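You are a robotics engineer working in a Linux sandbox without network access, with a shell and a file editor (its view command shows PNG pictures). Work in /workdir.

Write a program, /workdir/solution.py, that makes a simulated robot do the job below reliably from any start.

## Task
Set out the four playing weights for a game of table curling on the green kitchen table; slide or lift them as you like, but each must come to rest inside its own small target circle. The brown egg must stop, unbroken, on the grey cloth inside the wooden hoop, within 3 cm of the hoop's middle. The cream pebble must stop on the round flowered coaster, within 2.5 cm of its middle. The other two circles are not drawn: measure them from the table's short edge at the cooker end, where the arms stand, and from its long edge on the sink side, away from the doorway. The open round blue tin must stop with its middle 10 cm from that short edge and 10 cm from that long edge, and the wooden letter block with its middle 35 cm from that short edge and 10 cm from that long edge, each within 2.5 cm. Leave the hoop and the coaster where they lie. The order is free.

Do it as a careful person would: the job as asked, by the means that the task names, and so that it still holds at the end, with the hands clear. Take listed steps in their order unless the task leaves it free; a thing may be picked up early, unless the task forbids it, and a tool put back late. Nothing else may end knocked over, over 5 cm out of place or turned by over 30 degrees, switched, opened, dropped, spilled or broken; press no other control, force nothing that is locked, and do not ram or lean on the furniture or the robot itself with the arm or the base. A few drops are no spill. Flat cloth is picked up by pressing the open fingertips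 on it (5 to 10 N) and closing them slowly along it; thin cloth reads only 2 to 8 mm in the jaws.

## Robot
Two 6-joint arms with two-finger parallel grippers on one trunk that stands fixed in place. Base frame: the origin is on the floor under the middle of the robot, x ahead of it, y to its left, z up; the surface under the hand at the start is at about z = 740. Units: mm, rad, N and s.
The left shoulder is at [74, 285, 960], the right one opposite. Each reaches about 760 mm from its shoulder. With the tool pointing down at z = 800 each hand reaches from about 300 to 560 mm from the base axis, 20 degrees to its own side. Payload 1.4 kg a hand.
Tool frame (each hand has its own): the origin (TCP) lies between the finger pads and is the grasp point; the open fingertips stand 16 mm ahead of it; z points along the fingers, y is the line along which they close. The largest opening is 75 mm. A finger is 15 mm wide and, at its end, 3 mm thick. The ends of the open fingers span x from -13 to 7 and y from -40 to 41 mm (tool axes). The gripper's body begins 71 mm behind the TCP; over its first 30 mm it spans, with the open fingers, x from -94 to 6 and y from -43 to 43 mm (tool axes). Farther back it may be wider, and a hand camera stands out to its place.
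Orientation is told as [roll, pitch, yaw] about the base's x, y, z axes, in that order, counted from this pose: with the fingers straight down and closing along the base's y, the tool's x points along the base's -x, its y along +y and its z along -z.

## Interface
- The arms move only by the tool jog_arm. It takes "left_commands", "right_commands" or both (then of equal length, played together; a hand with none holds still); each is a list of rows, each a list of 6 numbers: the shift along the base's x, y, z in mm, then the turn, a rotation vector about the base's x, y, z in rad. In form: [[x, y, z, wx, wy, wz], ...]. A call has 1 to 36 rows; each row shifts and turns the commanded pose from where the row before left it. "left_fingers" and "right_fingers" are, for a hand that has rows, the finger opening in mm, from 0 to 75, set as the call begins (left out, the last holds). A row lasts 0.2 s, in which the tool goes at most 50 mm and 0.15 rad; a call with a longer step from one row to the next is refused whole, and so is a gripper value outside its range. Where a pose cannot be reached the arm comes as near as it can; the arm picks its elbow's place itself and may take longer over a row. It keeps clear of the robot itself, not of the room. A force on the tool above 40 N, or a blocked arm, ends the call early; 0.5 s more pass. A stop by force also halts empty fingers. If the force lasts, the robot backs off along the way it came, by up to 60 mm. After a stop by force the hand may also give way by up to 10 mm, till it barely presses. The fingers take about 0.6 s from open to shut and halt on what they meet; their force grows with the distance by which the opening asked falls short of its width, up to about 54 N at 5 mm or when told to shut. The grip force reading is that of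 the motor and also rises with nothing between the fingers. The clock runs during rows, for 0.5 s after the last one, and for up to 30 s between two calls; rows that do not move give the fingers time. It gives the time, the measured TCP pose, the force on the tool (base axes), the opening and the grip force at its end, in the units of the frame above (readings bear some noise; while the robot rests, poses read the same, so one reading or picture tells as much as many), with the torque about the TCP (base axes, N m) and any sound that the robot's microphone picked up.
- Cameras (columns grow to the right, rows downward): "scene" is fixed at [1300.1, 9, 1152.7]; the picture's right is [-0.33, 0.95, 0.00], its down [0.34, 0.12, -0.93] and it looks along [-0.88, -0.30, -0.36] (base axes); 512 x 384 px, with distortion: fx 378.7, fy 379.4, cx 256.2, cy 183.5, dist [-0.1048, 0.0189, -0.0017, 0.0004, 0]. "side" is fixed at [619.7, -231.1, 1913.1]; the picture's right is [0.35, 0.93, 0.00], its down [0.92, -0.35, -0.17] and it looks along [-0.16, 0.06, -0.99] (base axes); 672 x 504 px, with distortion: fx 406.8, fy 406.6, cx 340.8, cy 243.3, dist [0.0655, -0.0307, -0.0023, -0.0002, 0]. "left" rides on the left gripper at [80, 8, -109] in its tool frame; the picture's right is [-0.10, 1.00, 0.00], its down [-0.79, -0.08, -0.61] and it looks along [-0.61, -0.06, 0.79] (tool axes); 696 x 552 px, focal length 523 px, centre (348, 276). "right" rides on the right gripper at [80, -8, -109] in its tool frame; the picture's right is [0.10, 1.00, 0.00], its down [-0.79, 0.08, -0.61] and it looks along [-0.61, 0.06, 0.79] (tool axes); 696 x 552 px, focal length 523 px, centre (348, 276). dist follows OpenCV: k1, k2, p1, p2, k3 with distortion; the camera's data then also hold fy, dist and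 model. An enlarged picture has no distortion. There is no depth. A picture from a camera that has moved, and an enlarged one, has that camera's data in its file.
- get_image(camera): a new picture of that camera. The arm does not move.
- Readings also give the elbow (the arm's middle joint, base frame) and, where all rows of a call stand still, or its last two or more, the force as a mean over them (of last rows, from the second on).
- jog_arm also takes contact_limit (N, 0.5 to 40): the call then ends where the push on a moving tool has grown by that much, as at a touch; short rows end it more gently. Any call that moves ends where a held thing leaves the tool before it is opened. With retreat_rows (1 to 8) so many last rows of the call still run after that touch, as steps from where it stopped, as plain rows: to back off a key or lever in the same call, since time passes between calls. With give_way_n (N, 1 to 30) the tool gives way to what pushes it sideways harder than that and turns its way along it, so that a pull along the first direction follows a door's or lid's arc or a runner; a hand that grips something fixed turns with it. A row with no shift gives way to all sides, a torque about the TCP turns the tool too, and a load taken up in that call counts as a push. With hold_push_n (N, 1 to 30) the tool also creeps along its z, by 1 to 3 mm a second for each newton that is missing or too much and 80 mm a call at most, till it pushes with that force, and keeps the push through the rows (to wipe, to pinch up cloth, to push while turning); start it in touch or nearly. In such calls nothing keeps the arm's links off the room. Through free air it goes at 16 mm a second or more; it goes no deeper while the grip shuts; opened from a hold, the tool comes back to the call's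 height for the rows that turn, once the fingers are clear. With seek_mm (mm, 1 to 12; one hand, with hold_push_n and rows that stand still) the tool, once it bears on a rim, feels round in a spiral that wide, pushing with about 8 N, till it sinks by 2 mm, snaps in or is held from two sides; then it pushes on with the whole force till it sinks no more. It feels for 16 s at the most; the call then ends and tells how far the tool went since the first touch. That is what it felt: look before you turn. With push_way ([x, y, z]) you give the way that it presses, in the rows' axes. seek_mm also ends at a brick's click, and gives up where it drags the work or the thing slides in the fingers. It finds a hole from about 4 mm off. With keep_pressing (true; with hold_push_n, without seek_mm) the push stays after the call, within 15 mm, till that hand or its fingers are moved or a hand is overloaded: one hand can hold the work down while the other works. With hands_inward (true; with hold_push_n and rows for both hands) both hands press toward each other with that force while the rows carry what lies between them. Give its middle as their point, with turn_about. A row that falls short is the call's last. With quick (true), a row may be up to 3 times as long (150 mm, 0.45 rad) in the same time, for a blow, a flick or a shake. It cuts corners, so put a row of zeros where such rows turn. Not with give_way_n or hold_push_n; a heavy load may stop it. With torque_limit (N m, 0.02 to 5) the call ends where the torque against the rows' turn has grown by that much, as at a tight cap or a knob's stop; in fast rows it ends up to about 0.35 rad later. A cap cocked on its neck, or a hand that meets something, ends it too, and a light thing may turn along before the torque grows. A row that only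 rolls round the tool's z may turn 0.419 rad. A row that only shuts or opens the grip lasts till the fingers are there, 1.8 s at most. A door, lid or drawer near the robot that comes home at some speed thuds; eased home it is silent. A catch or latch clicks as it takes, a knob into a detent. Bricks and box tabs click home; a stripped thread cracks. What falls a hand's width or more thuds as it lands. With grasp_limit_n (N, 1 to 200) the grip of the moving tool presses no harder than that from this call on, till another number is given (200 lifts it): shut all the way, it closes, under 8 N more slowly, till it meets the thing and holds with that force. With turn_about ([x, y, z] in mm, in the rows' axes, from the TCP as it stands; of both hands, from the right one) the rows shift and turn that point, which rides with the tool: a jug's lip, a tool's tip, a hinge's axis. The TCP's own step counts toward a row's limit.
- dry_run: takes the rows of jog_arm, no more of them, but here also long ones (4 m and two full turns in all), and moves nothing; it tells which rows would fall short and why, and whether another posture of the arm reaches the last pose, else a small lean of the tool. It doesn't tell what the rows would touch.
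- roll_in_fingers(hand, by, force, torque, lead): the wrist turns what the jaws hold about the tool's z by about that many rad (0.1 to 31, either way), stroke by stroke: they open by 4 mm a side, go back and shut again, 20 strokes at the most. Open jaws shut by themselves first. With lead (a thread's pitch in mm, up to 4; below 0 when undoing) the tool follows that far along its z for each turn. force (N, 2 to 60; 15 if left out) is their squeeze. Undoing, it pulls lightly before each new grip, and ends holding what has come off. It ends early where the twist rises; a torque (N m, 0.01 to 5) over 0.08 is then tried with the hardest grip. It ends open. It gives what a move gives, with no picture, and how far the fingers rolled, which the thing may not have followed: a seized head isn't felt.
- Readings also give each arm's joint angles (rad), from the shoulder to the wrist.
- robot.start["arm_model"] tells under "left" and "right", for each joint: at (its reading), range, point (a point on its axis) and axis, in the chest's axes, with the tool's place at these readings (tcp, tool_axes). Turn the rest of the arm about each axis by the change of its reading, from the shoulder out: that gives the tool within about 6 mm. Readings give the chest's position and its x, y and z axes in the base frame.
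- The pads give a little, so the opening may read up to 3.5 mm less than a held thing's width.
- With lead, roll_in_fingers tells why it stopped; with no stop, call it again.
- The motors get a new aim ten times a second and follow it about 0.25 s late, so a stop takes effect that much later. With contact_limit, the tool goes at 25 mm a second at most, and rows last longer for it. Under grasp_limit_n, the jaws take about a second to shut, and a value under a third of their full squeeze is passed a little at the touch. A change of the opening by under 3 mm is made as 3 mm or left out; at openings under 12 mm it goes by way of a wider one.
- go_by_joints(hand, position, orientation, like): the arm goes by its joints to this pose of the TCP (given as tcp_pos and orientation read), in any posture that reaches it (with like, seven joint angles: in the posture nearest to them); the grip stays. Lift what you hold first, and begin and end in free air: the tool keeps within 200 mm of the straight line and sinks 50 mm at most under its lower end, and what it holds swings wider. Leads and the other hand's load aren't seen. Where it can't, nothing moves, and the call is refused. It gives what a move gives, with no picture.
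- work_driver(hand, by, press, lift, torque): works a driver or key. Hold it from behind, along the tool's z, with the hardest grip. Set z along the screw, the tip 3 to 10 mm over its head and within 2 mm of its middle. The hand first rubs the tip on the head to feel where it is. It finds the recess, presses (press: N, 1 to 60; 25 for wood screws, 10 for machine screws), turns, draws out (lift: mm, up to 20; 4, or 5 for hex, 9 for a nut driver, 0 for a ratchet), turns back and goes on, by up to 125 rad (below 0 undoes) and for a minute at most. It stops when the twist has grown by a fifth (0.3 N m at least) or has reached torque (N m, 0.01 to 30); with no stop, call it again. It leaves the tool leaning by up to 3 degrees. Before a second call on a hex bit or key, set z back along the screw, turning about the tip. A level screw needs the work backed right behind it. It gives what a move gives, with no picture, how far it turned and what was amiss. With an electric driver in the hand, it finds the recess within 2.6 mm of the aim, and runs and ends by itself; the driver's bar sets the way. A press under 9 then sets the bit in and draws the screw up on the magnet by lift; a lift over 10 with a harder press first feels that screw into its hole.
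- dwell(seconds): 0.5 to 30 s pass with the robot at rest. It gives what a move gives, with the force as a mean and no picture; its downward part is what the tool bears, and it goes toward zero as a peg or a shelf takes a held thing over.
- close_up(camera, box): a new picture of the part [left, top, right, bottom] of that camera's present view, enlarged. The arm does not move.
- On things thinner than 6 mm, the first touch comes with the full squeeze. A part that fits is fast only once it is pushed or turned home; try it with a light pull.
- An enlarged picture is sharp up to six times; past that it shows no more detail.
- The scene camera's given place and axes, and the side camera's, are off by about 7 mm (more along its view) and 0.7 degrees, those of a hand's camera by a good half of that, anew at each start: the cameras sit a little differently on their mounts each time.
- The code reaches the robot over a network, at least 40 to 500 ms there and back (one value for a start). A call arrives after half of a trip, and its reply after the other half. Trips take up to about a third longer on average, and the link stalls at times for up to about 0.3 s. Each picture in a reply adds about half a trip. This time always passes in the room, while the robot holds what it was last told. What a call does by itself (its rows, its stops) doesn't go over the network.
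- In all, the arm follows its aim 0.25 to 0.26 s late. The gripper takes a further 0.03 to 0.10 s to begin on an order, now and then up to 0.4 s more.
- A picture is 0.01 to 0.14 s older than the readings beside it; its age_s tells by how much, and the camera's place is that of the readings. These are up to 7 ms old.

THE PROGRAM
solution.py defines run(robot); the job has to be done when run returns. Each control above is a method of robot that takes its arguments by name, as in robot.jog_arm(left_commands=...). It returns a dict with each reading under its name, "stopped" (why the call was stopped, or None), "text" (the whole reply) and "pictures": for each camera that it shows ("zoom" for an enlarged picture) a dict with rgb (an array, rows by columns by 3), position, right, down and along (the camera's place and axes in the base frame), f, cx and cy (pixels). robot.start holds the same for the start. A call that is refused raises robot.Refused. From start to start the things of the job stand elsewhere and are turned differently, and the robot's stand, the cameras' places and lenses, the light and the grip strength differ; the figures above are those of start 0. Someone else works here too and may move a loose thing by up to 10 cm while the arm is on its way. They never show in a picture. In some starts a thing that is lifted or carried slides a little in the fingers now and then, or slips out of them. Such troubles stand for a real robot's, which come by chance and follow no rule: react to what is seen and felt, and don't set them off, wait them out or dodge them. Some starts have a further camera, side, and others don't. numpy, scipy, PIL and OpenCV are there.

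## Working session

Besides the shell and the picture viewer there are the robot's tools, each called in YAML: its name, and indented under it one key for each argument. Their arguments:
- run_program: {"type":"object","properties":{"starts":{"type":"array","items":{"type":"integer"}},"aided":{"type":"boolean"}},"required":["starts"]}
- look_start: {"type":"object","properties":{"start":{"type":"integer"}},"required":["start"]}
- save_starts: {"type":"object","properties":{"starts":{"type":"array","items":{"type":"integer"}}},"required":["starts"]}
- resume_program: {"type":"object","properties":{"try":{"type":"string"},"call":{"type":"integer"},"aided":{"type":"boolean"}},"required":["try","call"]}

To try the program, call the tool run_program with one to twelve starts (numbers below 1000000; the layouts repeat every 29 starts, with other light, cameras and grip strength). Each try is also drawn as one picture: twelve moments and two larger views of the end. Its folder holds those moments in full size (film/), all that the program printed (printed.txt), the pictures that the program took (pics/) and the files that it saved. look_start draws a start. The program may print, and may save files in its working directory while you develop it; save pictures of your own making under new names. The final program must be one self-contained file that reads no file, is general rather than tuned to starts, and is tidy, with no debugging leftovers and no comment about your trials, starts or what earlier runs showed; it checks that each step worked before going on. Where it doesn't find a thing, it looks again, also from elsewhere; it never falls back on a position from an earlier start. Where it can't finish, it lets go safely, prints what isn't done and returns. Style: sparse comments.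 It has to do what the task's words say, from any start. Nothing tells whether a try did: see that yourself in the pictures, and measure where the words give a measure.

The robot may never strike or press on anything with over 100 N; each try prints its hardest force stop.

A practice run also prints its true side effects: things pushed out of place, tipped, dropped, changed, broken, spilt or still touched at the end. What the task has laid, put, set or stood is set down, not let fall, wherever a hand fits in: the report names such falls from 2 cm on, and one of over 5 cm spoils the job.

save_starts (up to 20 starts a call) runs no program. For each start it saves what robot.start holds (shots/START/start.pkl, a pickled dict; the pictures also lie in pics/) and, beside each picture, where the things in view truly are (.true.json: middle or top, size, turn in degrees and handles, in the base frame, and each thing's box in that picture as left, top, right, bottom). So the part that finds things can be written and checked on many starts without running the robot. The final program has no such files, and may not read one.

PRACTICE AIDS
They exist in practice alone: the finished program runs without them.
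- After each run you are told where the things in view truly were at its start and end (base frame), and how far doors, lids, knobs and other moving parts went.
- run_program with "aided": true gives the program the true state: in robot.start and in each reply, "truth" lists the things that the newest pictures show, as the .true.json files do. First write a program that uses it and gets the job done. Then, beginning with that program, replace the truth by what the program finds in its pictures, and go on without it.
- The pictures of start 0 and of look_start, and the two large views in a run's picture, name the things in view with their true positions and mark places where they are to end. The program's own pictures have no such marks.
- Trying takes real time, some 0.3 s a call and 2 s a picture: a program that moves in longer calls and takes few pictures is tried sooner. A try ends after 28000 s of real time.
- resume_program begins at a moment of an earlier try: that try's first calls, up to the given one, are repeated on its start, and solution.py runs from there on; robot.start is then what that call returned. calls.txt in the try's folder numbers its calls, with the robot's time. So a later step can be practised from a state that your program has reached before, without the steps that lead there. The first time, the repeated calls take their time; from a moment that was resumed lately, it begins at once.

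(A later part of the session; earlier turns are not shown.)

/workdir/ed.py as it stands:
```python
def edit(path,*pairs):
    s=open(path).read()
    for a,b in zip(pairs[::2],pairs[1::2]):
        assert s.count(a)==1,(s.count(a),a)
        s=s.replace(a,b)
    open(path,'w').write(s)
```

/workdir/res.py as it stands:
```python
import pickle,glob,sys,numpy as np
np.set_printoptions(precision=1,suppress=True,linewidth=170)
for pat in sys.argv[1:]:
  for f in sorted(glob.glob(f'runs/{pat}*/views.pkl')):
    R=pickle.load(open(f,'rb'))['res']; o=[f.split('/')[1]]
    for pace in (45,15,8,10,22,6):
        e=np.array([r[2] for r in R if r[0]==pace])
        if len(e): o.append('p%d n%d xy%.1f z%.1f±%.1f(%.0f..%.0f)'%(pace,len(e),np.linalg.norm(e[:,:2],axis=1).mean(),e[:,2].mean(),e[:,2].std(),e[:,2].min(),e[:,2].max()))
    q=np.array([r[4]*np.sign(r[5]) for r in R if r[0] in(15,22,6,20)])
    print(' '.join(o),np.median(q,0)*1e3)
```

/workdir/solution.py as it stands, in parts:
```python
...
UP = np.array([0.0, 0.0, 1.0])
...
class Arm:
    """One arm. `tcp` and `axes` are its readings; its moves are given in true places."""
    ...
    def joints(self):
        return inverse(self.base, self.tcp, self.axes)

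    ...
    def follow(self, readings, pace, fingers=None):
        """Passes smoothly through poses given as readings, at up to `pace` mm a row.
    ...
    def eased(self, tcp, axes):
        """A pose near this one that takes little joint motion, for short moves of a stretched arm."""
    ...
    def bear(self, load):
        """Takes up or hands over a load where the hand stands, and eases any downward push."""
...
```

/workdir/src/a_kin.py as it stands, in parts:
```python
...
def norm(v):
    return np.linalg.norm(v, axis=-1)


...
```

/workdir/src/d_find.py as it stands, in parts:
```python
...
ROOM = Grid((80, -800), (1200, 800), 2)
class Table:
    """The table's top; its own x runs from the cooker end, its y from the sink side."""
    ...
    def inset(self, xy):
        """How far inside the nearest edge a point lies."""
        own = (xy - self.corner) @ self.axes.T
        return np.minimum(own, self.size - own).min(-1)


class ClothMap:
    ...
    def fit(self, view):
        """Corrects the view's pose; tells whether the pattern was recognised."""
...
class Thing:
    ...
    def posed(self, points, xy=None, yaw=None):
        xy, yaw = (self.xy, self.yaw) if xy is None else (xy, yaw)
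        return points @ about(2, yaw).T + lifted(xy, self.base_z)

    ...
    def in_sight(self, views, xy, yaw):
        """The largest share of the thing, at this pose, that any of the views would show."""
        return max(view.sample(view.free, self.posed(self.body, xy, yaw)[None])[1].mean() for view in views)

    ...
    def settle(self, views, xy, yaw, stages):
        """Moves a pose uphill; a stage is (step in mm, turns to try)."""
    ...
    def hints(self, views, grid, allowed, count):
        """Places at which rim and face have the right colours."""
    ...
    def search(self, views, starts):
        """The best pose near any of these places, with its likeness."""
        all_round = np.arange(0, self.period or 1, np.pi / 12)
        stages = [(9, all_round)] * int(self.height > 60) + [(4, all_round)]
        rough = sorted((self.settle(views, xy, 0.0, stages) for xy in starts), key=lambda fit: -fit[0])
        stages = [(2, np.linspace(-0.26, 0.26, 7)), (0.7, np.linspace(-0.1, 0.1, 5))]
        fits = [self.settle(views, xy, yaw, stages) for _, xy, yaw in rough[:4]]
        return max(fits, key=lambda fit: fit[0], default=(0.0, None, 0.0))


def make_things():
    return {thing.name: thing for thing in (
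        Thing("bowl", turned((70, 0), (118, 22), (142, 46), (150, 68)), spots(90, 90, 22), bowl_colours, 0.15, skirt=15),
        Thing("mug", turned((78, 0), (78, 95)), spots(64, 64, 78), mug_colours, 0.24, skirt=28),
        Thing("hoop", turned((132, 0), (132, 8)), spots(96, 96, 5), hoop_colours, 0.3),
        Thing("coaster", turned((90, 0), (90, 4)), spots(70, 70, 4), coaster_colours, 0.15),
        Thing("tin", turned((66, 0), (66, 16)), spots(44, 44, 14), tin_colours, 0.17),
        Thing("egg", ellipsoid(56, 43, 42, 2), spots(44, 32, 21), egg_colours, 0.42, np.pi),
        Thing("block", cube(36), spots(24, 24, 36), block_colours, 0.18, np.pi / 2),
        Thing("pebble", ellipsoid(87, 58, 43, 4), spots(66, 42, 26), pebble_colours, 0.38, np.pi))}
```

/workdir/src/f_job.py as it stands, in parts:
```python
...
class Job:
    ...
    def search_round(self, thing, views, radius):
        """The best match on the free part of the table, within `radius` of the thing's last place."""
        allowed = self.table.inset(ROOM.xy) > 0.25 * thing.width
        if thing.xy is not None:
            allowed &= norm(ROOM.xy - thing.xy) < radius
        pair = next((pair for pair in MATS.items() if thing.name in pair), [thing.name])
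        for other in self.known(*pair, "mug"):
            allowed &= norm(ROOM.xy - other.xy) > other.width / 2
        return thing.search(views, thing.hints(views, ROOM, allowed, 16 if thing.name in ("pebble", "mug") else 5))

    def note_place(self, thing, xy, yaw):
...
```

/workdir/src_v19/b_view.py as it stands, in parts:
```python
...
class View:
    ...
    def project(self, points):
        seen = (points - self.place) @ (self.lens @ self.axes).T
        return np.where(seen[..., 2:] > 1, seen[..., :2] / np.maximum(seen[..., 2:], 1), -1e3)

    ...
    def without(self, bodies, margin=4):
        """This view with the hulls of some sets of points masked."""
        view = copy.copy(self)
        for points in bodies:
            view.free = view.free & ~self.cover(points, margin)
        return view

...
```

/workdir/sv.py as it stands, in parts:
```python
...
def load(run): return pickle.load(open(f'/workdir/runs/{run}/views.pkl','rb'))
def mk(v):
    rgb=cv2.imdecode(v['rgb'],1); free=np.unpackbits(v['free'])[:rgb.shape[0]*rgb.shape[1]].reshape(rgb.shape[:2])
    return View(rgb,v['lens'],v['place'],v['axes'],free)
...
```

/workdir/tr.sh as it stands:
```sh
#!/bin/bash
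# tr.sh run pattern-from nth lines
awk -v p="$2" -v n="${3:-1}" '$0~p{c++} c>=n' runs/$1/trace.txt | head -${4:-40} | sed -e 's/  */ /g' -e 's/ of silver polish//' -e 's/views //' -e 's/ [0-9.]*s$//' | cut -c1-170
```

run_program:
  starts: [9,24,14,10,16]
  aided: true

```text
start 9: the program ran to its end; ended at 284 s after 169 calls; force stops 0; side effects: none; picture: runs/022_start9/film.png
truly, at the start (base frame, mm): egg middle [416.0, -173.0, 761.0], turned 19.0 degrees; darning hoop middle [600.0, -314.0, 744.0], turned -169.0 degrees; pebble middle [649.0, 121.0, 761.0], turned 45.0 degrees; cork coaster middle [676.0, 249.0, 742.0], turned -152.0 degrees; tin of silver polish middle [429.0, 9.0, 748.0], turned 30.0 degrees; kitchen table top [689.0, 53.0, 740.0], turned 45.0 degrees; alphabet block middle [546.0, 8.0, 758.0], turned 70.0 degrees
truly, at the end (base frame, mm): egg middle [602.0, -316.0, 762.0], turned 10.0 degrees; darning hoop middle [600.0, -314.0, 744.0], turned -169.0 degrees; pebble middle [682.0, 246.0, 765.0], turned -4.0 degrees; cork coaster middle [677.0, 249.0, 742.0], turned -152.0 degrees; tin of silver polish middle [300.0, -32.0, 748.0], turned 31.0 degrees; kitchen table top [689.0, 53.0, 740.0], turned 45.0 degrees; alphabet block middle [478.0, 144.0, 758.0], turned 71.0 degrees
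TRUE [6, 3, 3, 3] tries [3, 1, 1, 1] seeks 0 fails 0 odd 0 miss [1.0, 2.0, 2.0, 2.0] cpu 103 mem 575

start 24: the program ran to its end; ended at 254 s after 152 calls; force stops 0; side effects: none; picture: runs/022_start24/film.png
truly, at the start (base frame, mm): egg middle [281.0, 60.0, 761.0], turned 82.0 degrees; darning hoop middle [402.0, -168.0, 744.0], turned -5.0 degrees; pebble middle [532.0, 98.0, 761.0], turned 0.0 degrees; cork coaster middle [699.0, 109.0, 742.0], turned -19.0 degrees; tin of silver polish middle [373.0, 92.0, 748.0], turned -93.0 degrees; kitchen table top [675.0, -150.0, 740.0], turned 0.0 degrees; alphabet block middle [353.0, -26.0, 758.0], turned -172.0 degrees
truly, at the end (base frame, mm): egg middle [404.0, -164.0, 762.0], turned 13.0 degrees; darning hoop middle [402.0, -168.0, 744.0], turned -5.0 degrees; pebble middle [696.0, 112.0, 765.0], turned -19.0 degrees; cork coaster middle [695.0, 110.0, 742.0], turned -19.0 degrees; tin of silver polish middle [340.0, 67.0, 748.0], turned -138.0 degrees; kitchen table top [675.0, -150.0, 740.0], turned 0.0 degrees; alphabet block middle [592.0, 65.0, 758.0], turned -110.0 degrees
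TRUE [2, 4, 3, 1] tries [1, 1, 3, 1] seeks 0 fails 0 odd 0 miss [7.0, 2.0, 0.0, 4.0] cpu 94 mem 577

start 14: the program ran to its end; ended at 267 s after 160 calls; force stops 0; side effects: none; picture: runs/022_start14/film.png
truly, at the start (base frame, mm): egg middle [419.0, -192.0, 761.0], turned -113.0 degrees; darning hoop middle [257.0, -300.0, 744.0], turned 9.0 degrees; pebble middle [508.0, -169.0, 761.0], turned 0.0 degrees; cork coaster middle [702.0, -81.0, 742.0], turned 126.0 degrees; tin of silver polish middle [416.0, -75.0, 748.0], turned 53.0 degrees; kitchen table top [625.0, -200.0, 740.0], turned 0.0 degrees; alphabet block middle [502.0, -241.0, 758.0], turned -113.0 degrees
truly, at the end (base frame, mm): egg middle [251.0, -297.0, 762.0], turned 169.0 degrees; darning hoop middle [257.0, -300.0, 744.0], turned 9.0 degrees; pebble middle [698.0, -83.0, 765.0], turned 22.0 degrees; cork coaster middle [702.0, -81.0, 742.0], turned 126.0 degrees; tin of silver polish middle [293.0, 11.0, 748.0], turned 51.0 degrees; kitchen table top [625.0, -200.0, 740.0], turned 0.0 degrees; alphabet block middle [545.0, 15.0, 758.0], turned -61.0 degrees
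TRUE [4, 7, 5, 3] tries [1, 1, 4, 1] seeks 0 fails 0 odd 1 miss [7.0, 2.0, 2.0, 3.0] cpu 110 mem 576

start 10: the program ran to its end; ended at 280 s after 158 calls; force stops 0; side effects: none; picture: runs/022_start10/film.png
truly, at the start (base frame, mm): egg middle [363.0, 13.0, 761.0], turned 170.0 degrees; darning hoop middle [307.0, -187.0, 744.0], turned 1.0 degrees; pebble middle [591.0, 104.0, 761.0], turned 0.0 degrees; cork coaster middle [682.0, -60.0, 742.0], turned 170.0 degrees; tin of silver polish middle [361.0, 98.0, 748.0], turned 168.0 degrees; kitchen table top [625.0, -100.0, 740.0], turned 0.0 degrees; alphabet block middle [498.0, -179.0, 758.0], turned 108.0 degrees
truly, at the end (base frame, mm): egg middle [295.0, -179.0, 760.0], turned 128.0 degrees; darning hoop middle [307.0, -187.0, 744.0], turned 1.0 degrees; pebble middle [682.0, -60.0, 765.0], turned 13.0 degrees; cork coaster middle [682.0, -60.0, 742.0], turned 170.0 degrees; tin of silver polish middle [289.0, 118.0, 748.0], turned 138.0 degrees; kitchen table top [625.0, -100.0, 740.0], turned 0.0 degrees; alphabet block middle [544.0, 114.0, 758.0], turned 129.0 degrees
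TRUE [0, 14, 4, 2] tries [2, 1, 2, 1] seeks 0 fails 0 odd 1 miss [4.0, 10.0, 4.0, 3.0] cpu 107 mem 578

start 16: the program ran to its end; ended at 235 s after 145 calls; force stops 0; side effects: none; picture: runs/022_start16/film.png
truly, at the start (base frame, mm): egg middle [320.0, 44.0, 761.0], turned -158.0 degrees; darning hoop middle [446.0, -130.0, 744.0], turned -106.0 degrees; pebble middle [571.0, 89.0, 761.0], turned 0.0 degrees; cork coaster middle [717.0, 107.0, 742.0], turned 106.0 degrees; tin of silver polish middle [356.0, 142.0, 748.0], turned -88.0 degrees; kitchen table top [675.0, -100.0, 740.0], turned 0.0 degrees; alphabet block middle [486.0, -10.0, 758.0], turned 12.0 degrees
truly, at the end (base frame, mm): egg middle [450.0, -131.0, 762.0], turned -151.0 degrees; darning hoop middle [446.0, -130.0, 744.0], turned -106.0 degrees; pebble middle [708.0, 109.0, 765.0], turned -19.0 degrees; cork coaster middle [717.0, 107.0, 742.0], turned 106.0 degrees; tin of silver polish middle [345.0, 116.0, 748.0], turned -42.0 degrees; kitchen table top [675.0, -100.0, 740.0], turned 0.0 degrees; alphabet block middle [592.0, 117.0, 758.0], turned 70.0 degrees
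TRUE [9, 4, 3, 2] tries [1, 1, 2, 1] seeks 0 fails 0 odd 0 miss [12.0, 2.0, 4.0, 2.0] cpu 95 mem 575
```

```bash
cd /workdir && python sm.py 022; python res.py 022
```

```text
start10 | peb R50s7y8 w58 SLIP | peb R46y17 w58 | egg L20y-30 w42 | tin L0y-40 NO74 | tin L0y0 w65 | blo R35s6y20 w35 | I
start14 | peb R50y-2 w59 | egg R0y68 w42 | tin R0y30 NO74 | tin R0y-10 NO74 | tin R0y50 w65 SLIP mv-tin29 | tin R0y50 w65 | blo R28y-24 w35 | I
start16 BAD-mug374@49.4 | peb L46s7y-1 w58 | egg R0y23 w42 | tin L0y-30 NO74 | tin L0y-70 w66 | blo L20y-75 w35 | I
start24 | peb L41s7y-1 w58 | egg R0y89 w42 | tin L0y-30 mv-tin96 | tin L0y-50 NO74 | tin L0y-10 w65 | blo L28y-82 w35 | I
start9 | peb L35y21 mv-peb54 | peb R50s7y49* BAD-peb14@98.7 BAD-peb17@100.9 w58 | peb L35y18 w59 | egg R20y12 w42 | tin L0y-70 w67 | blo L20y-24 w35 | I
022_start10 p45 n26 xy1.9 z-0.7±2.5(-8..2) p15 n6 xy1.1 z-0.5±0.8(-2..1) p8 n9 xy1.7 z-0.9±4.2(-7..7) p10 n9 xy3.9 z0.1±10.7(-24..12) p22 n8 xy2.0 z-2.6±3.8(-12..-0) p6 n1 xy2.9 z6.0±0.0(6..6) [ 0.8  2.6  1.8  2.3 -0.5  1.8]
022_start14 p45 n25 xy1.8 z-0.6±2.5(-8..3) p15 n8 xy0.9 z-0.6±1.8(-4..3) p8 n10 xy1.5 z-4.2±5.0(-10..2) p10 n6 xy2.2 z1.5±2.2(-3..4) p22 n8 xy2.2 z-1.0±2.4(-4..4) p6 n1 xy1.7 z4.5±0.0(5..5) [ 0.4  0.2  5.   5.8 -0.4 -0.5]
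022_start16 p45 n26 xy2.2 z-0.6±3.2(-11..3) p15 n6 xy1.0 z0.1±0.7(-1..1) p8 n6 xy1.4 z-2.3±4.1(-11..2) p10 n7 xy2.0 z2.5±2.4(-2..5) p22 n7 xy1.1 z-1.1±3.6(-5..6) [-1.3  0.4 -0.4  2.   0.6  0.9]
022_start24 p45 n27 xy2.7 z-0.2±3.0(-7..6) p15 n10 xy2.1 z0.2±0.9(-1..2) p8 n7 xy1.5 z-2.5±2.5(-6..0) p10 n5 xy2.1 z2.4±2.5(0..7) p22 n8 xy1.5 z-1.2±2.9(-7..4) [-1.3  0.8 -2.8 -3.9 -0.4 -1.1]
022_start9 p45 n28 xy2.5 z-0.9±3.0(-9..3) p15 n6 xy1.8 z0.6±1.2(-1..2) p8 n8 xy2.1 z0.3±3.2(-6..5) p10 n9 xy4.0 z1.5±5.6(-9..12) p22 n12 xy2.8 z-1.0±5.4(-10..13) p6 n2 xy1.9 z0.9±3.0(-2..4) [ 0.6  2.4  0.2  2.5 -0.4  2. ]
```

```bash
cd /workdir && for r in 022_start14 022_start10; do grep -n "left the tool" -B13 -A4 runs/$r/trace.txt | grep -v "fit True\|ROUTE" | sed -e 's/  */ /g' -e 's/ of silver polish//' -e "s/{'stopped': 'stopped//" -e 's/^[0-9]*[-:]//' | cut -c1-130; echo; done; grep -h "locate mug" runs/02[12]*/trace.txt runs/01[89]*/trace.txt | grep "moved None" | sed -e 's/  */ /g' | cut -c1-100
```

```text
 183.1 locate tin OK [0.63] views [33] moved [-0.1 0.4] err [ 0.2 -2.1] yaw 0 0.0s
 186.6 jog r 4 [ -0.3 -2.2 -22. ] went [ -2.2 -1.7 -23.9] F [-2.5, -2.4, 1.5] w 75.0 0.0 pace 8 res [0.9 0.6 2.1]
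 188.8 jog r 2 [0. 0. 0.] went [ 0.7 0.1 -1.3] F [-3.5, -3.0, 0.8] w 65.9 6.9 58.047566021453186
 190.0 jog r 2 [0. 0. 0.] went [-0.2 0.1 0.1] F [-4.3, -2.6, 0.1] w 65.8 17.2 0
 191.2 jog r 3 [0.4 0.1 1.6] went [ 0.1 -0.3 0.1] F [-2.8, -2.5, 1.1] w 65.8 17.0 
 191.2 TAKE True width 65.8 left [0.1 0.1 0. ]
 191.2 TRUTH tin [417. -73. 748.] -> [414. -75. 760.] tilt 1
 193.8 jog r 3 [ 1.2 1.1 24. ] went [-2.9 -1.5 11.7] F [0.4, -0.3, -2.5] w 65.8 16.6 pace 10 res [2.9 1.5 3.9]
 193.8 TRUTH tin [414. -75. 760.] -> [420. -71. 767.] tilt 1
 194.6 jog r 1 [8.7 3.3 6.1] went [6.3 3. 7.1] F [-0.1, -1.0, -3.5] w 65.8 16.7 pace 10 res [-3.4 -1.4 -2.9]
 194.6 TRUTH tin [420. -71. 767.] -> [379. -47. 748.] tilt 0
 196.9 jog r 5 [-69.8 41.2 -5.4] went [-63.8 42.1 -0.1] F [-0.9, 0.5, -0.2] w 46.0 0.1 
 196.9 ODD  in row 5 (right hand): the held thing left the tool; the commanded pose is now the measured one'} pace 22 res [-1. -0.
 198.1 jog r 2 [0. 0. 0.] went [0.1 0. 0.1] F [-0.1, -2.0, -0.7] w 75.0 0.1 75.0
 199.7 jog r 5 [ 1.3 0.8 76.2] went [-1.5 -1.9 68.7] F [-1.3, -2.2, -2.0] w 75.0 0.0 pace 20 res [1.4 1.8 4.8]
 199.7 locate tin OK [0.63] views [35] moved [ 23.4 -17.5] err [-0.3 -1.6] yaw -0 0.0s

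 91.3 jog r 3 [ 20.5 0. -26.4] went [ 19.2 1.7 -26. ] F [-9.1, -9.9, 1.7] w 74.7 0.0 pace 15 res [-0.4 0.8 0.2]
 91.3 locate pebble OK [0.48] views [16] moved [-1.5 -1. ] err [ 1.1 -1.1] yaw 0 0.0s
 95.4 jog r 9 [ 29.7 1. -43.4] went [ 30.5 3.6 -41.6] F [-8.9, -8.0, 1.5] w 74.7 0.0 pace 8 res [ 0.7 -1. -0.4]
 97.5 jog r 2 [0. 0. 0.] went [ 1.5 0. -0.7] F [3.8, 3.2, 1.9] w 59.8 5.0 51.011497412792195
 98.8 jog r 2 [0. 0. 0.] went [0.1 0. 0. ] F [0.7, 1.8, 2.1] w 58.9 38.9 0
 100.1 jog r 3 [10.7 7.6 21.9] went [0.9 0.9 0.9] F [-1.7, -1.6, -1.2] w 58.9 38.7 
 100.1 TAKE True width 58.9 left [-0.7 -1.5 -1.1]
 100.1 TRUTH pebble [592. 105. 762.] -> [588. 101. 767.] tilt 1
 102.8 jog r 3 [ 0.3 -1.7 27. ] went [-3.3 -3.8 6.6] F [4.4, 5.6, -5.1] w 58.9 39.1 pace 10 res [ 2.8 2.5 11.9]
 102.8 TRUTH pebble [588. 101. 767.] -> [588. 102. 761.] tilt 0
 104.3 jog r 2 [ 4.4 5.1 16.5] went [11.3 10.8 36.4] F [-8.5, -9.0, 0.3] w 28.2 0.0 
 104.3 ODD  in row 2 (right hand): the held thing left the tool; the commanded pose is now the measured one'} pace 10 res [ -8.7 -
 106.4 jog r 2 [0. 0. 0.] went [-0.8 1.1 0.3] F [1.3, 0.8, -0.1] w 74.7 0.2 75.0
 107.6 jog r 2 [-21.3 -1.7 19.8] went [-18.5 -3.9 11.7] F [7.7, 6.0, -1.6] w 74.7 0.0 pace 20 res [ 1.1 1.9 12.3]
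 107.6 locate pebble OK [0.5] views [18] moved [-12.2 -9.4] err [ 0.6 -2.1] yaw 7 0.0s

 50.6 locate mug OK [0.0, 0.5] views 15 moved None err [-12. 2.7] yaw 0 3.1s
 50.9 locate mug OK [0.0, 0.44] views 15 moved None err [-12.5 0.6] yaw 0 2.3s
 56.0 locate mug OK [0.0, 0.52] views 15 moved None err [-16.1 1.7] yaw 0 2.6s
 51.1 locate mug OK [0.0, 0.48] views 15 moved None err [-16.9 -0.1] yaw 0 2.3s
 44.6 locate mug OK [0.0, 0.45] views 15 moved None err yaw 0 2.7s
 54.1 locate mug OK [0.0, 0.46] views 15 moved None err [-15.6 -0.3] yaw 0 2.0s
 50.0 locate mug OK [0.0, 0.46] views 15 moved None err [-18.9 0.5] yaw 0 2.2s
 49.4 locate mug OK [0.0, 0.26] views 15 moved None err [-346.4 141.8] yaw 0 2.2s
 50.5 locate mug OK [0.0, 0.5] views 15 moved None err [-12.3 2.3] yaw 0 2.0s
 44.6 locate mug OK [0.0, 0.46] views 15 moved None err yaw 0 2.0s
 53.9 locate mug OK [0.0, 0.44] views 15 moved None err [-13.1 1.6] yaw 0 3.4s
 51.3 locate mug OK [0.0, 0.55] views 15 moved None err [-14.1 1.4] yaw 0 3.1s
 48.5 locate mug OK [0.0, 0.41] views 15 moved None err [-16.1 -0.3] yaw 0 3.1s
 49.3 locate mug OK [0.0, 0.49] views 15 moved None err [-14.8 1.2] yaw 0 3.2s
 60.9 locate mug OK [0.0, 0.42] views 15 moved None err [-12.8 2.4] yaw 0 3.1s
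 67.5 locate mug OK [0.0, 0.26] views 15 moved None err [-63.6 64.4] yaw 0 3.3s
 48.3 locate mug OK [0.0, 0.44] views 15 moved None err [-14. 5.9] yaw 0 3.0s
 50.4 locate mug OK [0.0, 0.48] views 15 moved None err [-13.6 1.4] yaw 0 2.3s
 51.1 locate mug OK [0.0, 0.48] views 15 moved None err [-16.1 -0.3] yaw 0 3.5s
```

```bash
cd /workdir && cat > t20.py <<'E'
from sv import *
np.set_printoptions(precision=2,suppress=True,linewidth=170)
tiles=[]
for run in sys.argv[1:]:
    d=load(run); job=Job.__new__(Job); job.things=make_things(); job.table=Table.__new__(Table); job.table.__dict__=tb=d['table']
    b=job.things['bowl']; b.xy=d['locs'][0][3]; l=d['locs'][1]; t=tb['corner']+(l[7]+[-14,0])@tb['axes']
    views=[mk(d['views'][i]) for i in l[1]]
    if b.xy is not None: views=[v.without([b.posed(b.body*[1,1,1.3])]) for v in views]
    m=job.things['mug']; print(run,t,'from truth',m.search(views,[t]))
    H=m.hints(views,ROOM,job.table.inset(ROOM.xy)>20,200); print([(i,round(norm(h-t))) for i,h in enumerate(H) if norm(h-t)<60],len(H))
    for i,v in enumerate(views):
        s=m.in_sight([v],t,0.)
        if s>0.3:
            r=m.search([v],[t]); print(i,round(s,2),round(r[0],2),end='; '); p=v.project(m.posed(m.body,r[1],0.)); c=p.mean(0); h=np.ptp(p,axis=0).max()*0.9
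            A=np.array([[125/h,0,125-c[0]*125/h],[0,125/h,125-c[1]*125/h]]); tiles.append(cv2.warpAffine(v.rgb,A,(250,250)))
    print()
tiles=tiles[:12]; tiles+=[0*tiles[0]]*(12-len(tiles))
cv2.imwrite('/tmp/a.png',np.vstack([np.hstack(tiles[k:k+6]) for k in (0,6)])[...,::-1])
E
python t20.py 022_start16 019_start18
```

```text
022_start16 [ 762.5 -239.5] from truth (np.float64(0.43916479885374154), array([ 762.32, -242.75]), np.float64(0.0))
[] 200
0 1.0 0.45; 10 0.5 0.33; 14 0.5 0.44; 
019_start18 [ 752.47 -374.6 ] from truth (np.float64(0.325022570661609), array([ 757.38, -380.63]), np.float64(0.0))
[(16, 54)] 52
0 1.0 0.24; 7 0.68 0.25; 8 0.32 0.26; 14 1.0 0.5; 
```

View /tmp/a.png

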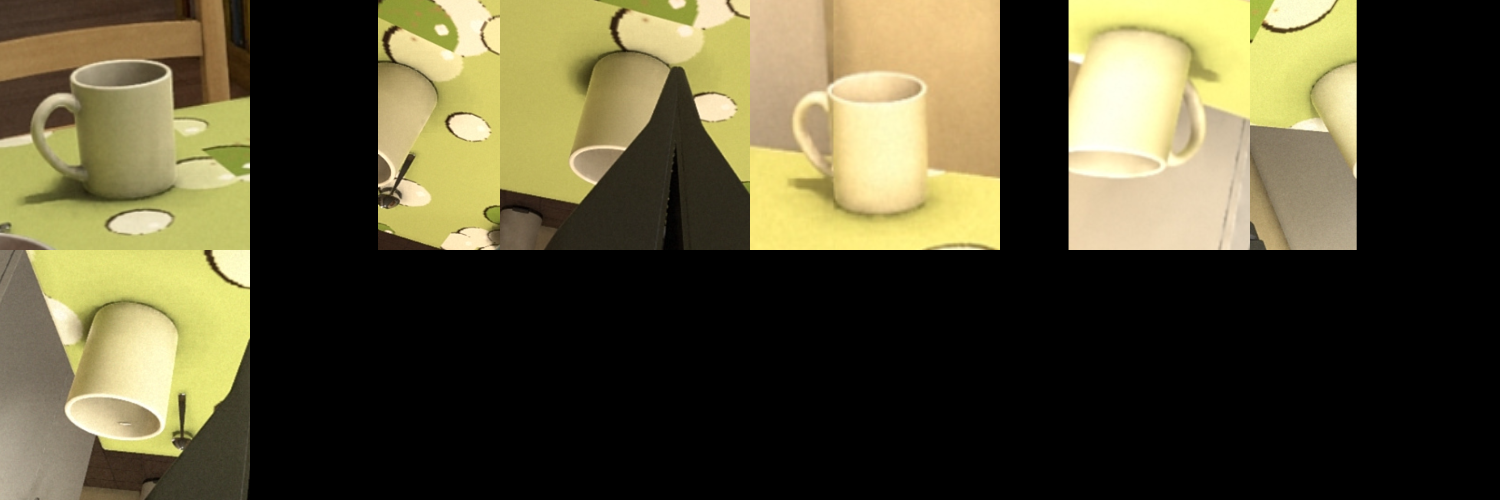

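```bash
cd /workdir && python - <<'E'
from ed import edit
edit('src/f_job.py','''        return thing.search(views, thing.hints(views, ROOM, allowed, 16 if thing.name in ("pebble", "mug") else 5))
''','''        if thing.name == "mug":
            return thing.search(views, ROOM.xy[::30, ::30][allowed[::30, ::30]])
        return thing.search(views, thing.hints(views, ROOM, allowed, 16 if thing.name == "pebble" else 5))
''')
edit('src/d_find.py','''        stages = [(9, all_round)] * int(self.height > 60) + [(4, all_round)]
        rough = sorted((self.settle(views, xy, 0.0, stages) for xy in starts), key=lambda fit: -fit[0])
        stages = [(2, np.linspace(-0.26, 0.26, 7)), (0.7, np.linspace(-0.1, 0.1, 5))]
        fits = [self.settle(views, xy, yaw, stages) for _, xy, yaw in rough[:4]]
        return max(fits, key=lambda fit: fit[0], default=(0.0, None, 0.0))
''','''        rounds = [([(9, all_round)], 12), ([(4, all_round)], 4),
                  ([(2, np.linspace(-0.26, 0.26, 7)), (0.7, np.linspace(-0.1, 0.1, 5))], 1)]
        fits = [(0.0, xy, 0.0) for xy in starts]
        for stages, keep in rounds if self.height > 60 else rounds[1:]:
            fits = sorted((self.settle(views, xy, yaw, stages) for _, xy, yaw in fits), key=lambda fit: -fit[0])[:keep]
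        return fits[0] if fits else (0.0, None, 0.0)
''','mug_colours, 0.24','mug_colours, 0.3')
E
cat > t20.py <<'E'
from sv import *
import time
for r in sorted(sum((glob.glob(f'runs/{p}*/views.pkl') for p in sys.argv[1:]),[])):
    run=r.split('/')[1]
    d=load(run); job=Job.__new__(Job); job.things=make_things(); job.table=Table.__new__(Table); job.table.__dict__=tb=d['table']
    b=job.things['bowl']; b.xy=d['locs'][0][3]; l=d['locs'][1]
    views=[mk(d['views'][i]) for i in l[1]]
    if b.xy is not None: views=[v.without([b.posed(b.body*[1,1,1.3])]) for v in views]
    m=job.things['mug']; t0=time.process_time(); s,xy,_=job.search_round(m,views,np.inf)
    own=(xy-tb['corner'])@tb['axes'].T
    print(run[4:],'%.2f'%s,own.round() if l[7] is None else (own-l[7]+[14,0]).round(),'%.0fs'%(time.process_time()-t0),end='; ')
E
export OMP_NUM_THREADS=1; (python t20.py 021 022 > /tmp/o1 2>&1 &  python t20.py 019 018 > /tmp/o2 2>&1; wait); cat /tmp/o1 /tmp/o2; ./tr.sh 022_start9 'SHIFT peb' 2 24 | grep -v ROUTE | cut -c1-130
```

```text
start24 0.50 [2. 3.] 3s; start25 0.44 [2. 1.] 3s; start3 0.52 [-2.  2.] 3s; start7 0.48 [-3. -0.] 3s; start9 0.46 [560. 555.] 3s; start10 0.46 [-1. -0.] 3s; start14 0.46 [-5.  1.] 3s; start16 0.44 [-0.  3.] 3s; start24 0.50 [2. 2.] 3s; start9 0.46 [561. 558.] 3s; start13 0.44 [1. 2.] 3s; start2 0.55 [-0.  1.] 3s; start5 0.41 [-2. -0.] 3s; start8 0.49 [-1.  1.] 3s; start17 0.43 [2. 3.] 3s; start18 0.33 [5. 6.] 3s; start21 0.44 [-0.  6.] 3s; start22 0.48 [1. 1.] 3s; start28 0.48 [-2. -0.] 3s;  83.9 SHIFT pebble right lean 50 short 7 yaw 49 [645.4 66.4] -> (array([585., 135.]), np.float64(0.3490658503988659))
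 91.1 jog l 18 [-362.4 369.4 142.6] went [-357.3 371. 138. ] F [4.5, 3.0, 1.6] w 75.1 0.1 pace 45 res [-0.8 1.5 2.1]
 96.1 jog r 22 [ 357.5 510.3 -147.9] went [ 355.2 509.9 -140.4] F [-0.9, 0.0, 1.2] w 75.1 0.1 75.0 pace 45 res [ 2.3 -3.9 -1.1]
 96.1 fit True [(122, 166, 1.8), (264, 276, 1.7)] [ 1.2 -1.7 -3.6] [-0.3 0.2 0.1]
 96.1 locate pebble OK [0.48] [16] moved [2.2 2.6] err [4.9 0.4] yaw 48
 98.7 jog r 3 [ 15.5 13.9 -24.6] went [ 19.2 15.5 -22.6] F [-9.8, -4.6, 1.6] w 75.1 0.1 pace 15 res [-2.9 -0.3 -0.7]
 98.7 fit True [(85, 102, 0.7), (174, 181, 0.7)] [ 0.7 -0.7 -0.7] [-0.1 -0. 0.1]
 98.7 locate pebble OK [0.41, 0.42] [17] moved [5.5 7.9] err [14.4 -1.3] yaw 44
 100.9 jog r 1 [2.9 8.5 1. ] went [ 1.2 7.7 -1.8] F [-10.1, -5.0, 1.2] w 75.1 0.1 pace 15 res [0.1 0. 1.7]
 100.9 fit True [(76, 101, 0.5), (152, 166, 0.5)] [-0.1 -0.4 -0.4] [-0.1 0.1 0.1]
 100.9 locate pebble OK [0.43, 0.44] [18] moved [1.8 1.5] err [16.7 -1.1] yaw 46
 105.5 jog r 12 [ 18.7 22.8 -41.5] went [ 21.4 25. -35.3] F [-2.2, -1.3, 1.5] w 75.1 0.1 pace 8 res [ 3. 1.2 -5.9]
 106.2 jog r 1 [ -0. -0.6 -10.7] went [ -1.3 -1. -10.8] F [-1.5, -1.7, 2.2] w 75.1 0.0 pace 8 res [3.1 1.4 5.1]
 107.2 jog r 2 [ 8.2 4.4 23.7] went [ 3.4 -0.7 1.4] F [-1.7, -1.8, 0.1] w 75.1 0.1 pace 8 res [-0.1 2.3 3.7]
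 109.2 jog r 2 [0. 0. 0.] went [2. 1.9 6.3] F [-1.8, -1.8, 0.0] w 59.2 10.9 51.011497412792195
 110.3 jog r 2 [0. 0. 0.] went [0. 0.5 0.5] F [-0.7, -1.3, -0.1] w 58.8 49.6 0
 110.3 TRUTH pebble [648. 71. 762.] -> [651. 76. 773.] tilt 1
 111.6 jog r 3 [11.5 7.6 27.5] went [-1.6 -4.2 -5. ] F [3.2, 1.1, 0.2] w 58.8 49.8 
 111.6 TAKE True width 58.8 left [0.8 5.2 4.9]
 111.6 TRUTH pebble [652. 78. 775.] -> [642. 77. 768.] tilt 1
 113.5 jog r 3 [-1.9 5. 19.1] went [ 0.5 11.6 23. ] F [-0.3, 0.3, -5.7] w 58.8 49.9 pace 10 res [-0.3 -6.9 -2.7]
 113.5 TRUTH pebble [642. 77. 768.] -> [690. -91. 765.] tilt 2
 116.3 jog r 11 [ 44.1 -182.5 -5.4] went [ 36.9 -178.6 -15. ] F [-8.5, -2.6, -3.6] w 58.8 49.6 pace 22 res [ 7. 1.6 13.2]
```

```bash
cd /workdir && ./tr.sh 022_start9 'TAKE True' 1 24 | cut -c1-130; python sv.py /tmp/a.png 022_start9:16 022_start9:18; grep -h ROUTE runs/02[12]*/trace.txt | awk '{print $4,$6,$8}' | tr '\n' ';'
```

```text
 111.6 TAKE True width 58.8 left [0.8 5.2 4.9]
 111.6 ROUTE cost 8.4 height 16 length 506
 111.6 TRUTH pebble [652. 78. 775.] -> [642. 77. 768.] tilt 1
 113.5 jog r 3 [-1.9 5. 19.1] went [ 0.5 11.6 23. ] F [-0.3, 0.3, -5.7] w 58.8 49.9 pace 10 res [-0.3 -6.9 -2.7]
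 113.5 TRUTH pebble [642. 77. 768.] -> [690. -91. 765.] tilt 2
 116.3 jog r 11 [ 44.1 -182.5 -5.4] went [ 36.9 -178.6 -15. ] F [-8.5, -2.6, -3.6] w 58.8 49.6 pace 22 res [ 7. 1.6 13.2]
 116.3 TRUTH pebble [690. -91. 765.] -> [ 700. -127. 784.] tilt 1
 117.7 jog r 4 [ 4.3 -29.1 12.9] went [ 8.2 -31.9 19.5] F [4.6, 1.5, -4.3] w 58.8 50.1 pace 22 res [-2.9 -1. -6.6]
 117.7 TRUTH pebble [ 700. -127. 784.] -> [657. -48. 778.] tilt 1
 119.5 jog r 6 [-41.8 80.9 -6.8] went [-43.4 80. -6.2] F [-3.5, -1.5, -3.9] w 58.8 50.2 pace 22 res [ 0.7 0.4 -0.8]
 119.5 TRUTH pebble [657. -48. 778.] -> [591. 133. 786.] tilt 2
 122.5 jog r 12 [-77.3 183.8 -11.1] went [-68.8 184.5 8.6] F [-12.6, -12.8, 0.3] w 58.8 50.1 pace 22 res [-6.8 1. -9.8]
 122.5 fit True [(45, 77, 1.3), (143, 143, 1.3)] [ 0.2 -1.2 -3.6] [-0.4 0.1 0.4]
 122.5 TRUTH pebble [591. 133. 786.] -> [583. 133. 773.] tilt 1
 124.1 jog r 3 [ -9.1 0.8 -13.8] went [ -7. 0. -13.2] F [-8.9, -7.6, 0.3] w 58.8 49.6 pace 6 res [0.2 2.1 3.9]
 124.1 TRUTH pebble [583. 133. 773.] -> [584. 138. 768.] tilt 2
 125.7 jog r 5 [ 3. 4.8 -6.8] went [ 1.4 5.1 -4.6] F [-3.6, -3.7, 0.3] w 58.8 49.8 pace 4 res [-1.5 -3.2 -8.3]
 125.7 TRUTH pebble [584. 138. 768.] -> [585. 137. 762.] tilt 2
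 126.9 jog r 3 [ 0.3 -9. -13. ] went [ 1.8 -2.7 -6.1] F [4.4, 5.1, 0.4] w 58.8 50.3 pace 4 res [-2.8 -0.1 -2.3]
 127.8 jog r 2 [-5.7 2.6 0.2] went [-1.5 1.6 0.3] F [6.7, 6.8, -1.1] w 58.8 49.4 pace 4 res [-1.3 -1.6 -2.7]
 129.0 jog r 3 [-10.7 -8.9 -14.3] went [-3.8 -1.5 -1.1] F [8.4, 8.0, -0.4] w 58.8 50.1 
 131.4 jog r 2 [0. 0. 0.] went [ 0.6 -0.7 -0.3] F [-0.1, 0.4, -0.6] w 74.7 0.1 75.0
 133.2 jog r 6 [-45.1 -15.3 74.7] went [-51.3 -21.7 57.9] F [9.9, 9.9, -2.4] w 74.7 0.1 pace 20 res [4.1 4.1 6.9]
 133.2 fit True [(107, 156, 1.9), (239, 250, 1.9)] [ 0.1 -0.4 -3.8] [-0.3 0. 0.2]
5.2 20 238;4.9 20 176;11.4 16 310;5.3 16 253;5.2 20 233;5.1 16 226;4.8 16 163;5.1 16 214;7.0 20 386;5.2 16 241;4.9 16 187;4.9 16 188;4.6 16 123;4.6 20 115;5.2 16 250;4.8 16 154;5.1 16 211;5.2 16 237;4.7 16 135;4.8 16 153;4.5 16 100;4.5 20 115;4.1 16 20;4.1 16 15;4.9 20 190;4.9 20 188;5.0 16 207;4.4 16 71;5.5 16 295;6.8 20 241;5.0 16 195;4.8 16 151;4.5 16 106;5.3 16 259;4.7 20 141;5.1 16 220;4.1 16 28;4.8 16 168;4.8 20 168;11.5 16 309;4.3 16 64;5.3 16 254;8.4 16 506;4.8 20 152;5.2 16 237;4.7 16 136;4.8 16 154;
```

View /tmp/a.png

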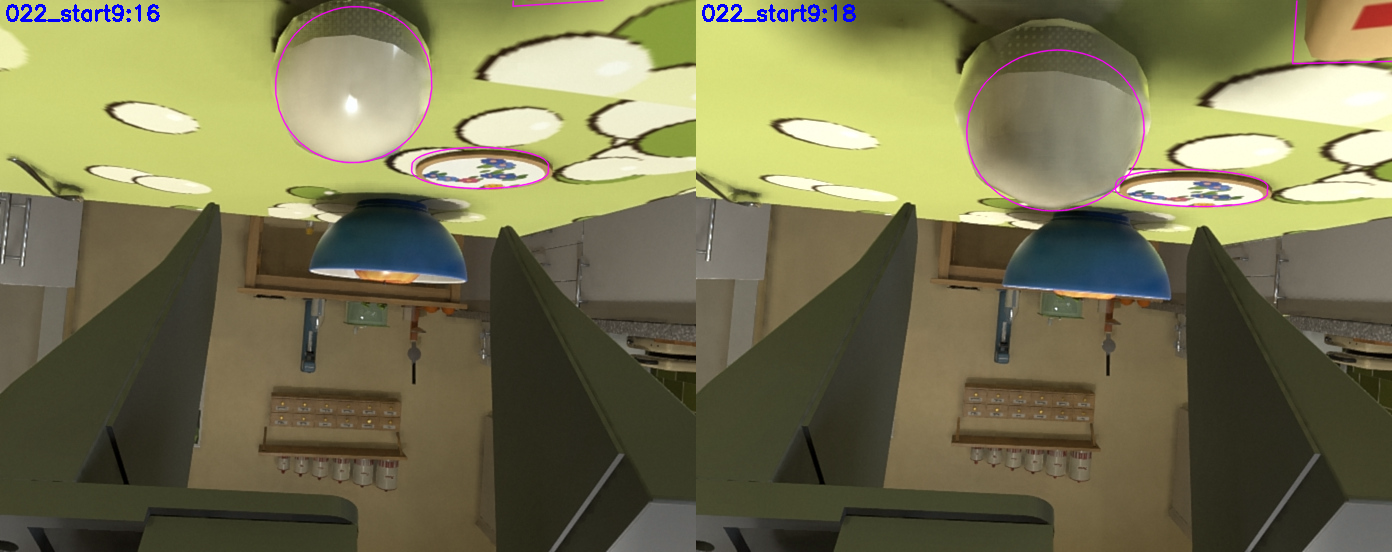

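```bash
cd /workdir && awk '$0~/ 10[5-9]\.| 11[0-3]\./' runs/022_start9/calls.txt | cut -c1-120 | head -14; cat src/[a-c]_*.py > solution.py; cat >> solution.py <<'E'

def run(robot):
    np.set_printoptions(precision=0,suppress=True,linewidth=150)
    class R:
        start=robot.start
        def jog_arm(s,**k):
            r=robot.jog_arm(**k); print('jog',np.sum(k['right_commands'],0)[:3],len(k['right_commands']),'out of reach' in r['text']); show(r)
            for _ in range(2): r=robot.dwell(seconds=0.5); show(r)
            return r
    p0=np.array(robot.start['right_tcp_pos']); q0=np.array(robot.start['right_joint angles']); print(q0*1e3)
    def show(r):
        t=[t['centre'] for t in r.get('truth') or [] if t['name']=='pebble']
        print('  ',r['time'],r['right_tcp_pos']-p0,(r['right_joint angles']-q0)[:4]*1e3,t)
    arm=Arm(R(),'right'); print(arm.joints()*1e3); show(robot.start)
    arm.bear(0.26)
    for d in (16,-8,8):
        arm.follow([arm.eased(arm.tcp+d*UP,arm.axes)],10)
E
```

```text
46 105.5 s jog_arm
47 106.2 s jog_arm
48 107.2 s jog_arm
49 109.2 s jog_arm
50 110.3 s jog_arm
51 111.6 s jog_arm
52 111.7 s get_image
53 111.8 s close_up
54 111.9 s close_up
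55 113.5 s jog_arm
```

resume_program:
  try: "022_start9"
  call: 50
  aided: true

```text
start 9: the program crashed; ended at 110 s after 0 calls; force stops 0; side effects: pebble is still touched; picture: runs/023_start9/film.png
truly, at the start (base frame, mm): egg middle [416.0, -173.0, 761.0], turned 19.0 degrees; darning hoop middle [600.0, -314.0, 744.0], turned -169.0 degrees; pebble middle [649.0, 121.0, 761.0], turned 45.0 degrees; cork coaster middle [676.0, 249.0, 742.0], turned -152.0 degrees; tin of silver polish middle [429.0, 9.0, 748.0], turned 30.0 degrees; kitchen table top [689.0, 53.0, 740.0], turned 45.0 degrees; alphabet block middle [546.0, 8.0, 758.0], turned 70.0 degrees
truly, at the end (base frame, mm): egg middle [416.0, -173.0, 761.0], turned 19.0 degrees; darning hoop middle [600.0, -314.0, 744.0], turned -169.0 degrees; pebble middle [648.0, 71.0, 762.0], turned 51.0 degrees; cork coaster middle [676.0, 249.0, 742.0], turned -152.0 degrees; tin of silver polish middle [429.0, 9.0, 748.0], turned 30.0 degrees; kitchen table top [689.0, 53.0, 740.0], turned 45.0 degrees; alphabet block middle [546.0, 8.0, 758.0], turned 70.0 degrees; cereal bowl middle [806.0, 339.0, 774.0], turned 45.0 degrees; apple middle [806.0, 339.0, 781.0], turned 45.0 degrees; mug middle [962.0, -14.0, 787.0], turned 45.0 degrees; teaspoon middle [1047.0, 127.0, 747.0], turned 45.0 degrees
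[ 529. 1588.    0.  223.  394. 1332. -227.]
Traceback (most recent call last):
  File "solution.py", line 630, in run
    arm=Arm(R(),'right'); print(arm.joints()*1e3); show(robot.start)
  File "solution.py", line 451, in __init__
    picture = robot.start["pictures"][side]
              ~~~~~~~~~~~~~~~~~~~~~~~^^^^^^
KeyError: 'right'
```

```bash
cd /workdir && sed -i "s/        start=robot.start$/        start={**robot.start,'pictures':robot.get_image(camera='right')['pictures']}/" solution.py
```

```text
(no output)
```

resume_program:
  try: "022_start9"
  call: 50
  aided: true

```text
start 9: the program ran to its end; ended at 124 s after 13 calls; force stops 0; side effects: pebble is still touched; picture: runs/024_start9/film.png
truly, at the start (base frame, mm): egg middle [416.0, -173.0, 761.0], turned 19.0 degrees; darning hoop middle [600.0, -314.0, 744.0], turned -169.0 degrees; pebble middle [649.0, 121.0, 761.0], turned 45.0 degrees; cork coaster middle [676.0, 249.0, 742.0], turned -152.0 degrees; tin of silver polish middle [429.0, 9.0, 748.0], turned 30.0 degrees; kitchen table top [689.0, 53.0, 740.0], turned 45.0 degrees; alphabet block middle [546.0, 8.0, 758.0], turned 70.0 degrees
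truly, at the end (base frame, mm): egg middle [416.0, -173.0, 761.0], turned 19.0 degrees; darning hoop middle [600.0, -314.0, 744.0], turned -169.0 degrees; pebble middle [650.0, 78.0, 790.0], turned 52.0 degrees; cork coaster middle [676.0, 249.0, 742.0], turned -152.0 degrees; tin of silver polish middle [429.0, 9.0, 748.0], turned 30.0 degrees; kitchen table top [689.0, 53.0, 740.0], turned 45.0 degrees; alphabet block middle [546.0, 8.0, 758.0], turned 70.0 degrees; apple middle [806.0, 339.0, 781.0], turned 45.0 degrees; cereal bowl middle [806.0, 339.0, 774.0], turned 45.0 degrees; mug middle [962.0, -14.0, 787.0], turned 45.0 degrees; teaspoon middle [1047.0, 127.0, 747.0], turned 45.0 degrees
[ 529. 1588.    0.  223.  394. 1332. -227.]
[ 530. 1555.  294.  356. -238. -226.]
   110.3 [0. 0. 0.] [0. 0. 0. 0.] [[648.0, 71.0, 762.0]]
jog [12.  8. 28.] 3 False
   111.7 [ -8.  -7. -25.] [ -4.  68.   0. -73.] [[649.0, 77.0, 765.0]]
   112.8 [3. 0. 5.] [  -2.   49.    0. -103.] [[647.0, 77.0, 762.0]]
   113.9 [3. 0. 5.] [  -2.   49.    0. -103.] [[647.0, 77.0, 762.0]]
jog [ 3.  0. 25.] 3 False
   115.3 [-1.  3. 15.] [  3. -29.   0.   7.] [[645.0, 76.0, 774.0]]
   116.4 [-1.  3. 15.] [  3. -29.   0.   7.] [[645.0, 76.0, 774.0]]
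   117.5 [-1.  3. 15.] [  3. -29.   0.   7.] [[645.0, 76.0, 774.0]]
jog [ -2.  -1. -20.] 2 False
   118.5 [ 7.  7. 34.] [  3. -70.   0.  53.] [[645.0, 76.0, 770.0]]
   119.5 [ 4.  5. 25.] [  3. -56.   0.  48.] [[652.0, 80.0, 786.0]]
   120.6 [ 4.  5. 25.] [  3. -56.   0.  48.] [[652.0, 80.0, 786.0]]
jog [ 1.  1. 20.] 2 False
   121.6 [ 3.  4. 30.] [  2. -70.   0.  44.] [[650.0, 78.0, 790.0]]
   122.6 [ 2.  4. 30.] [  2. -70.   0.  44.] [[650.0, 78.0, 790.0]]
   123.8 [ 2.  4. 30.] [  2. -70.   0.  44.] [[650.0, 78.0, 790.0]]
```

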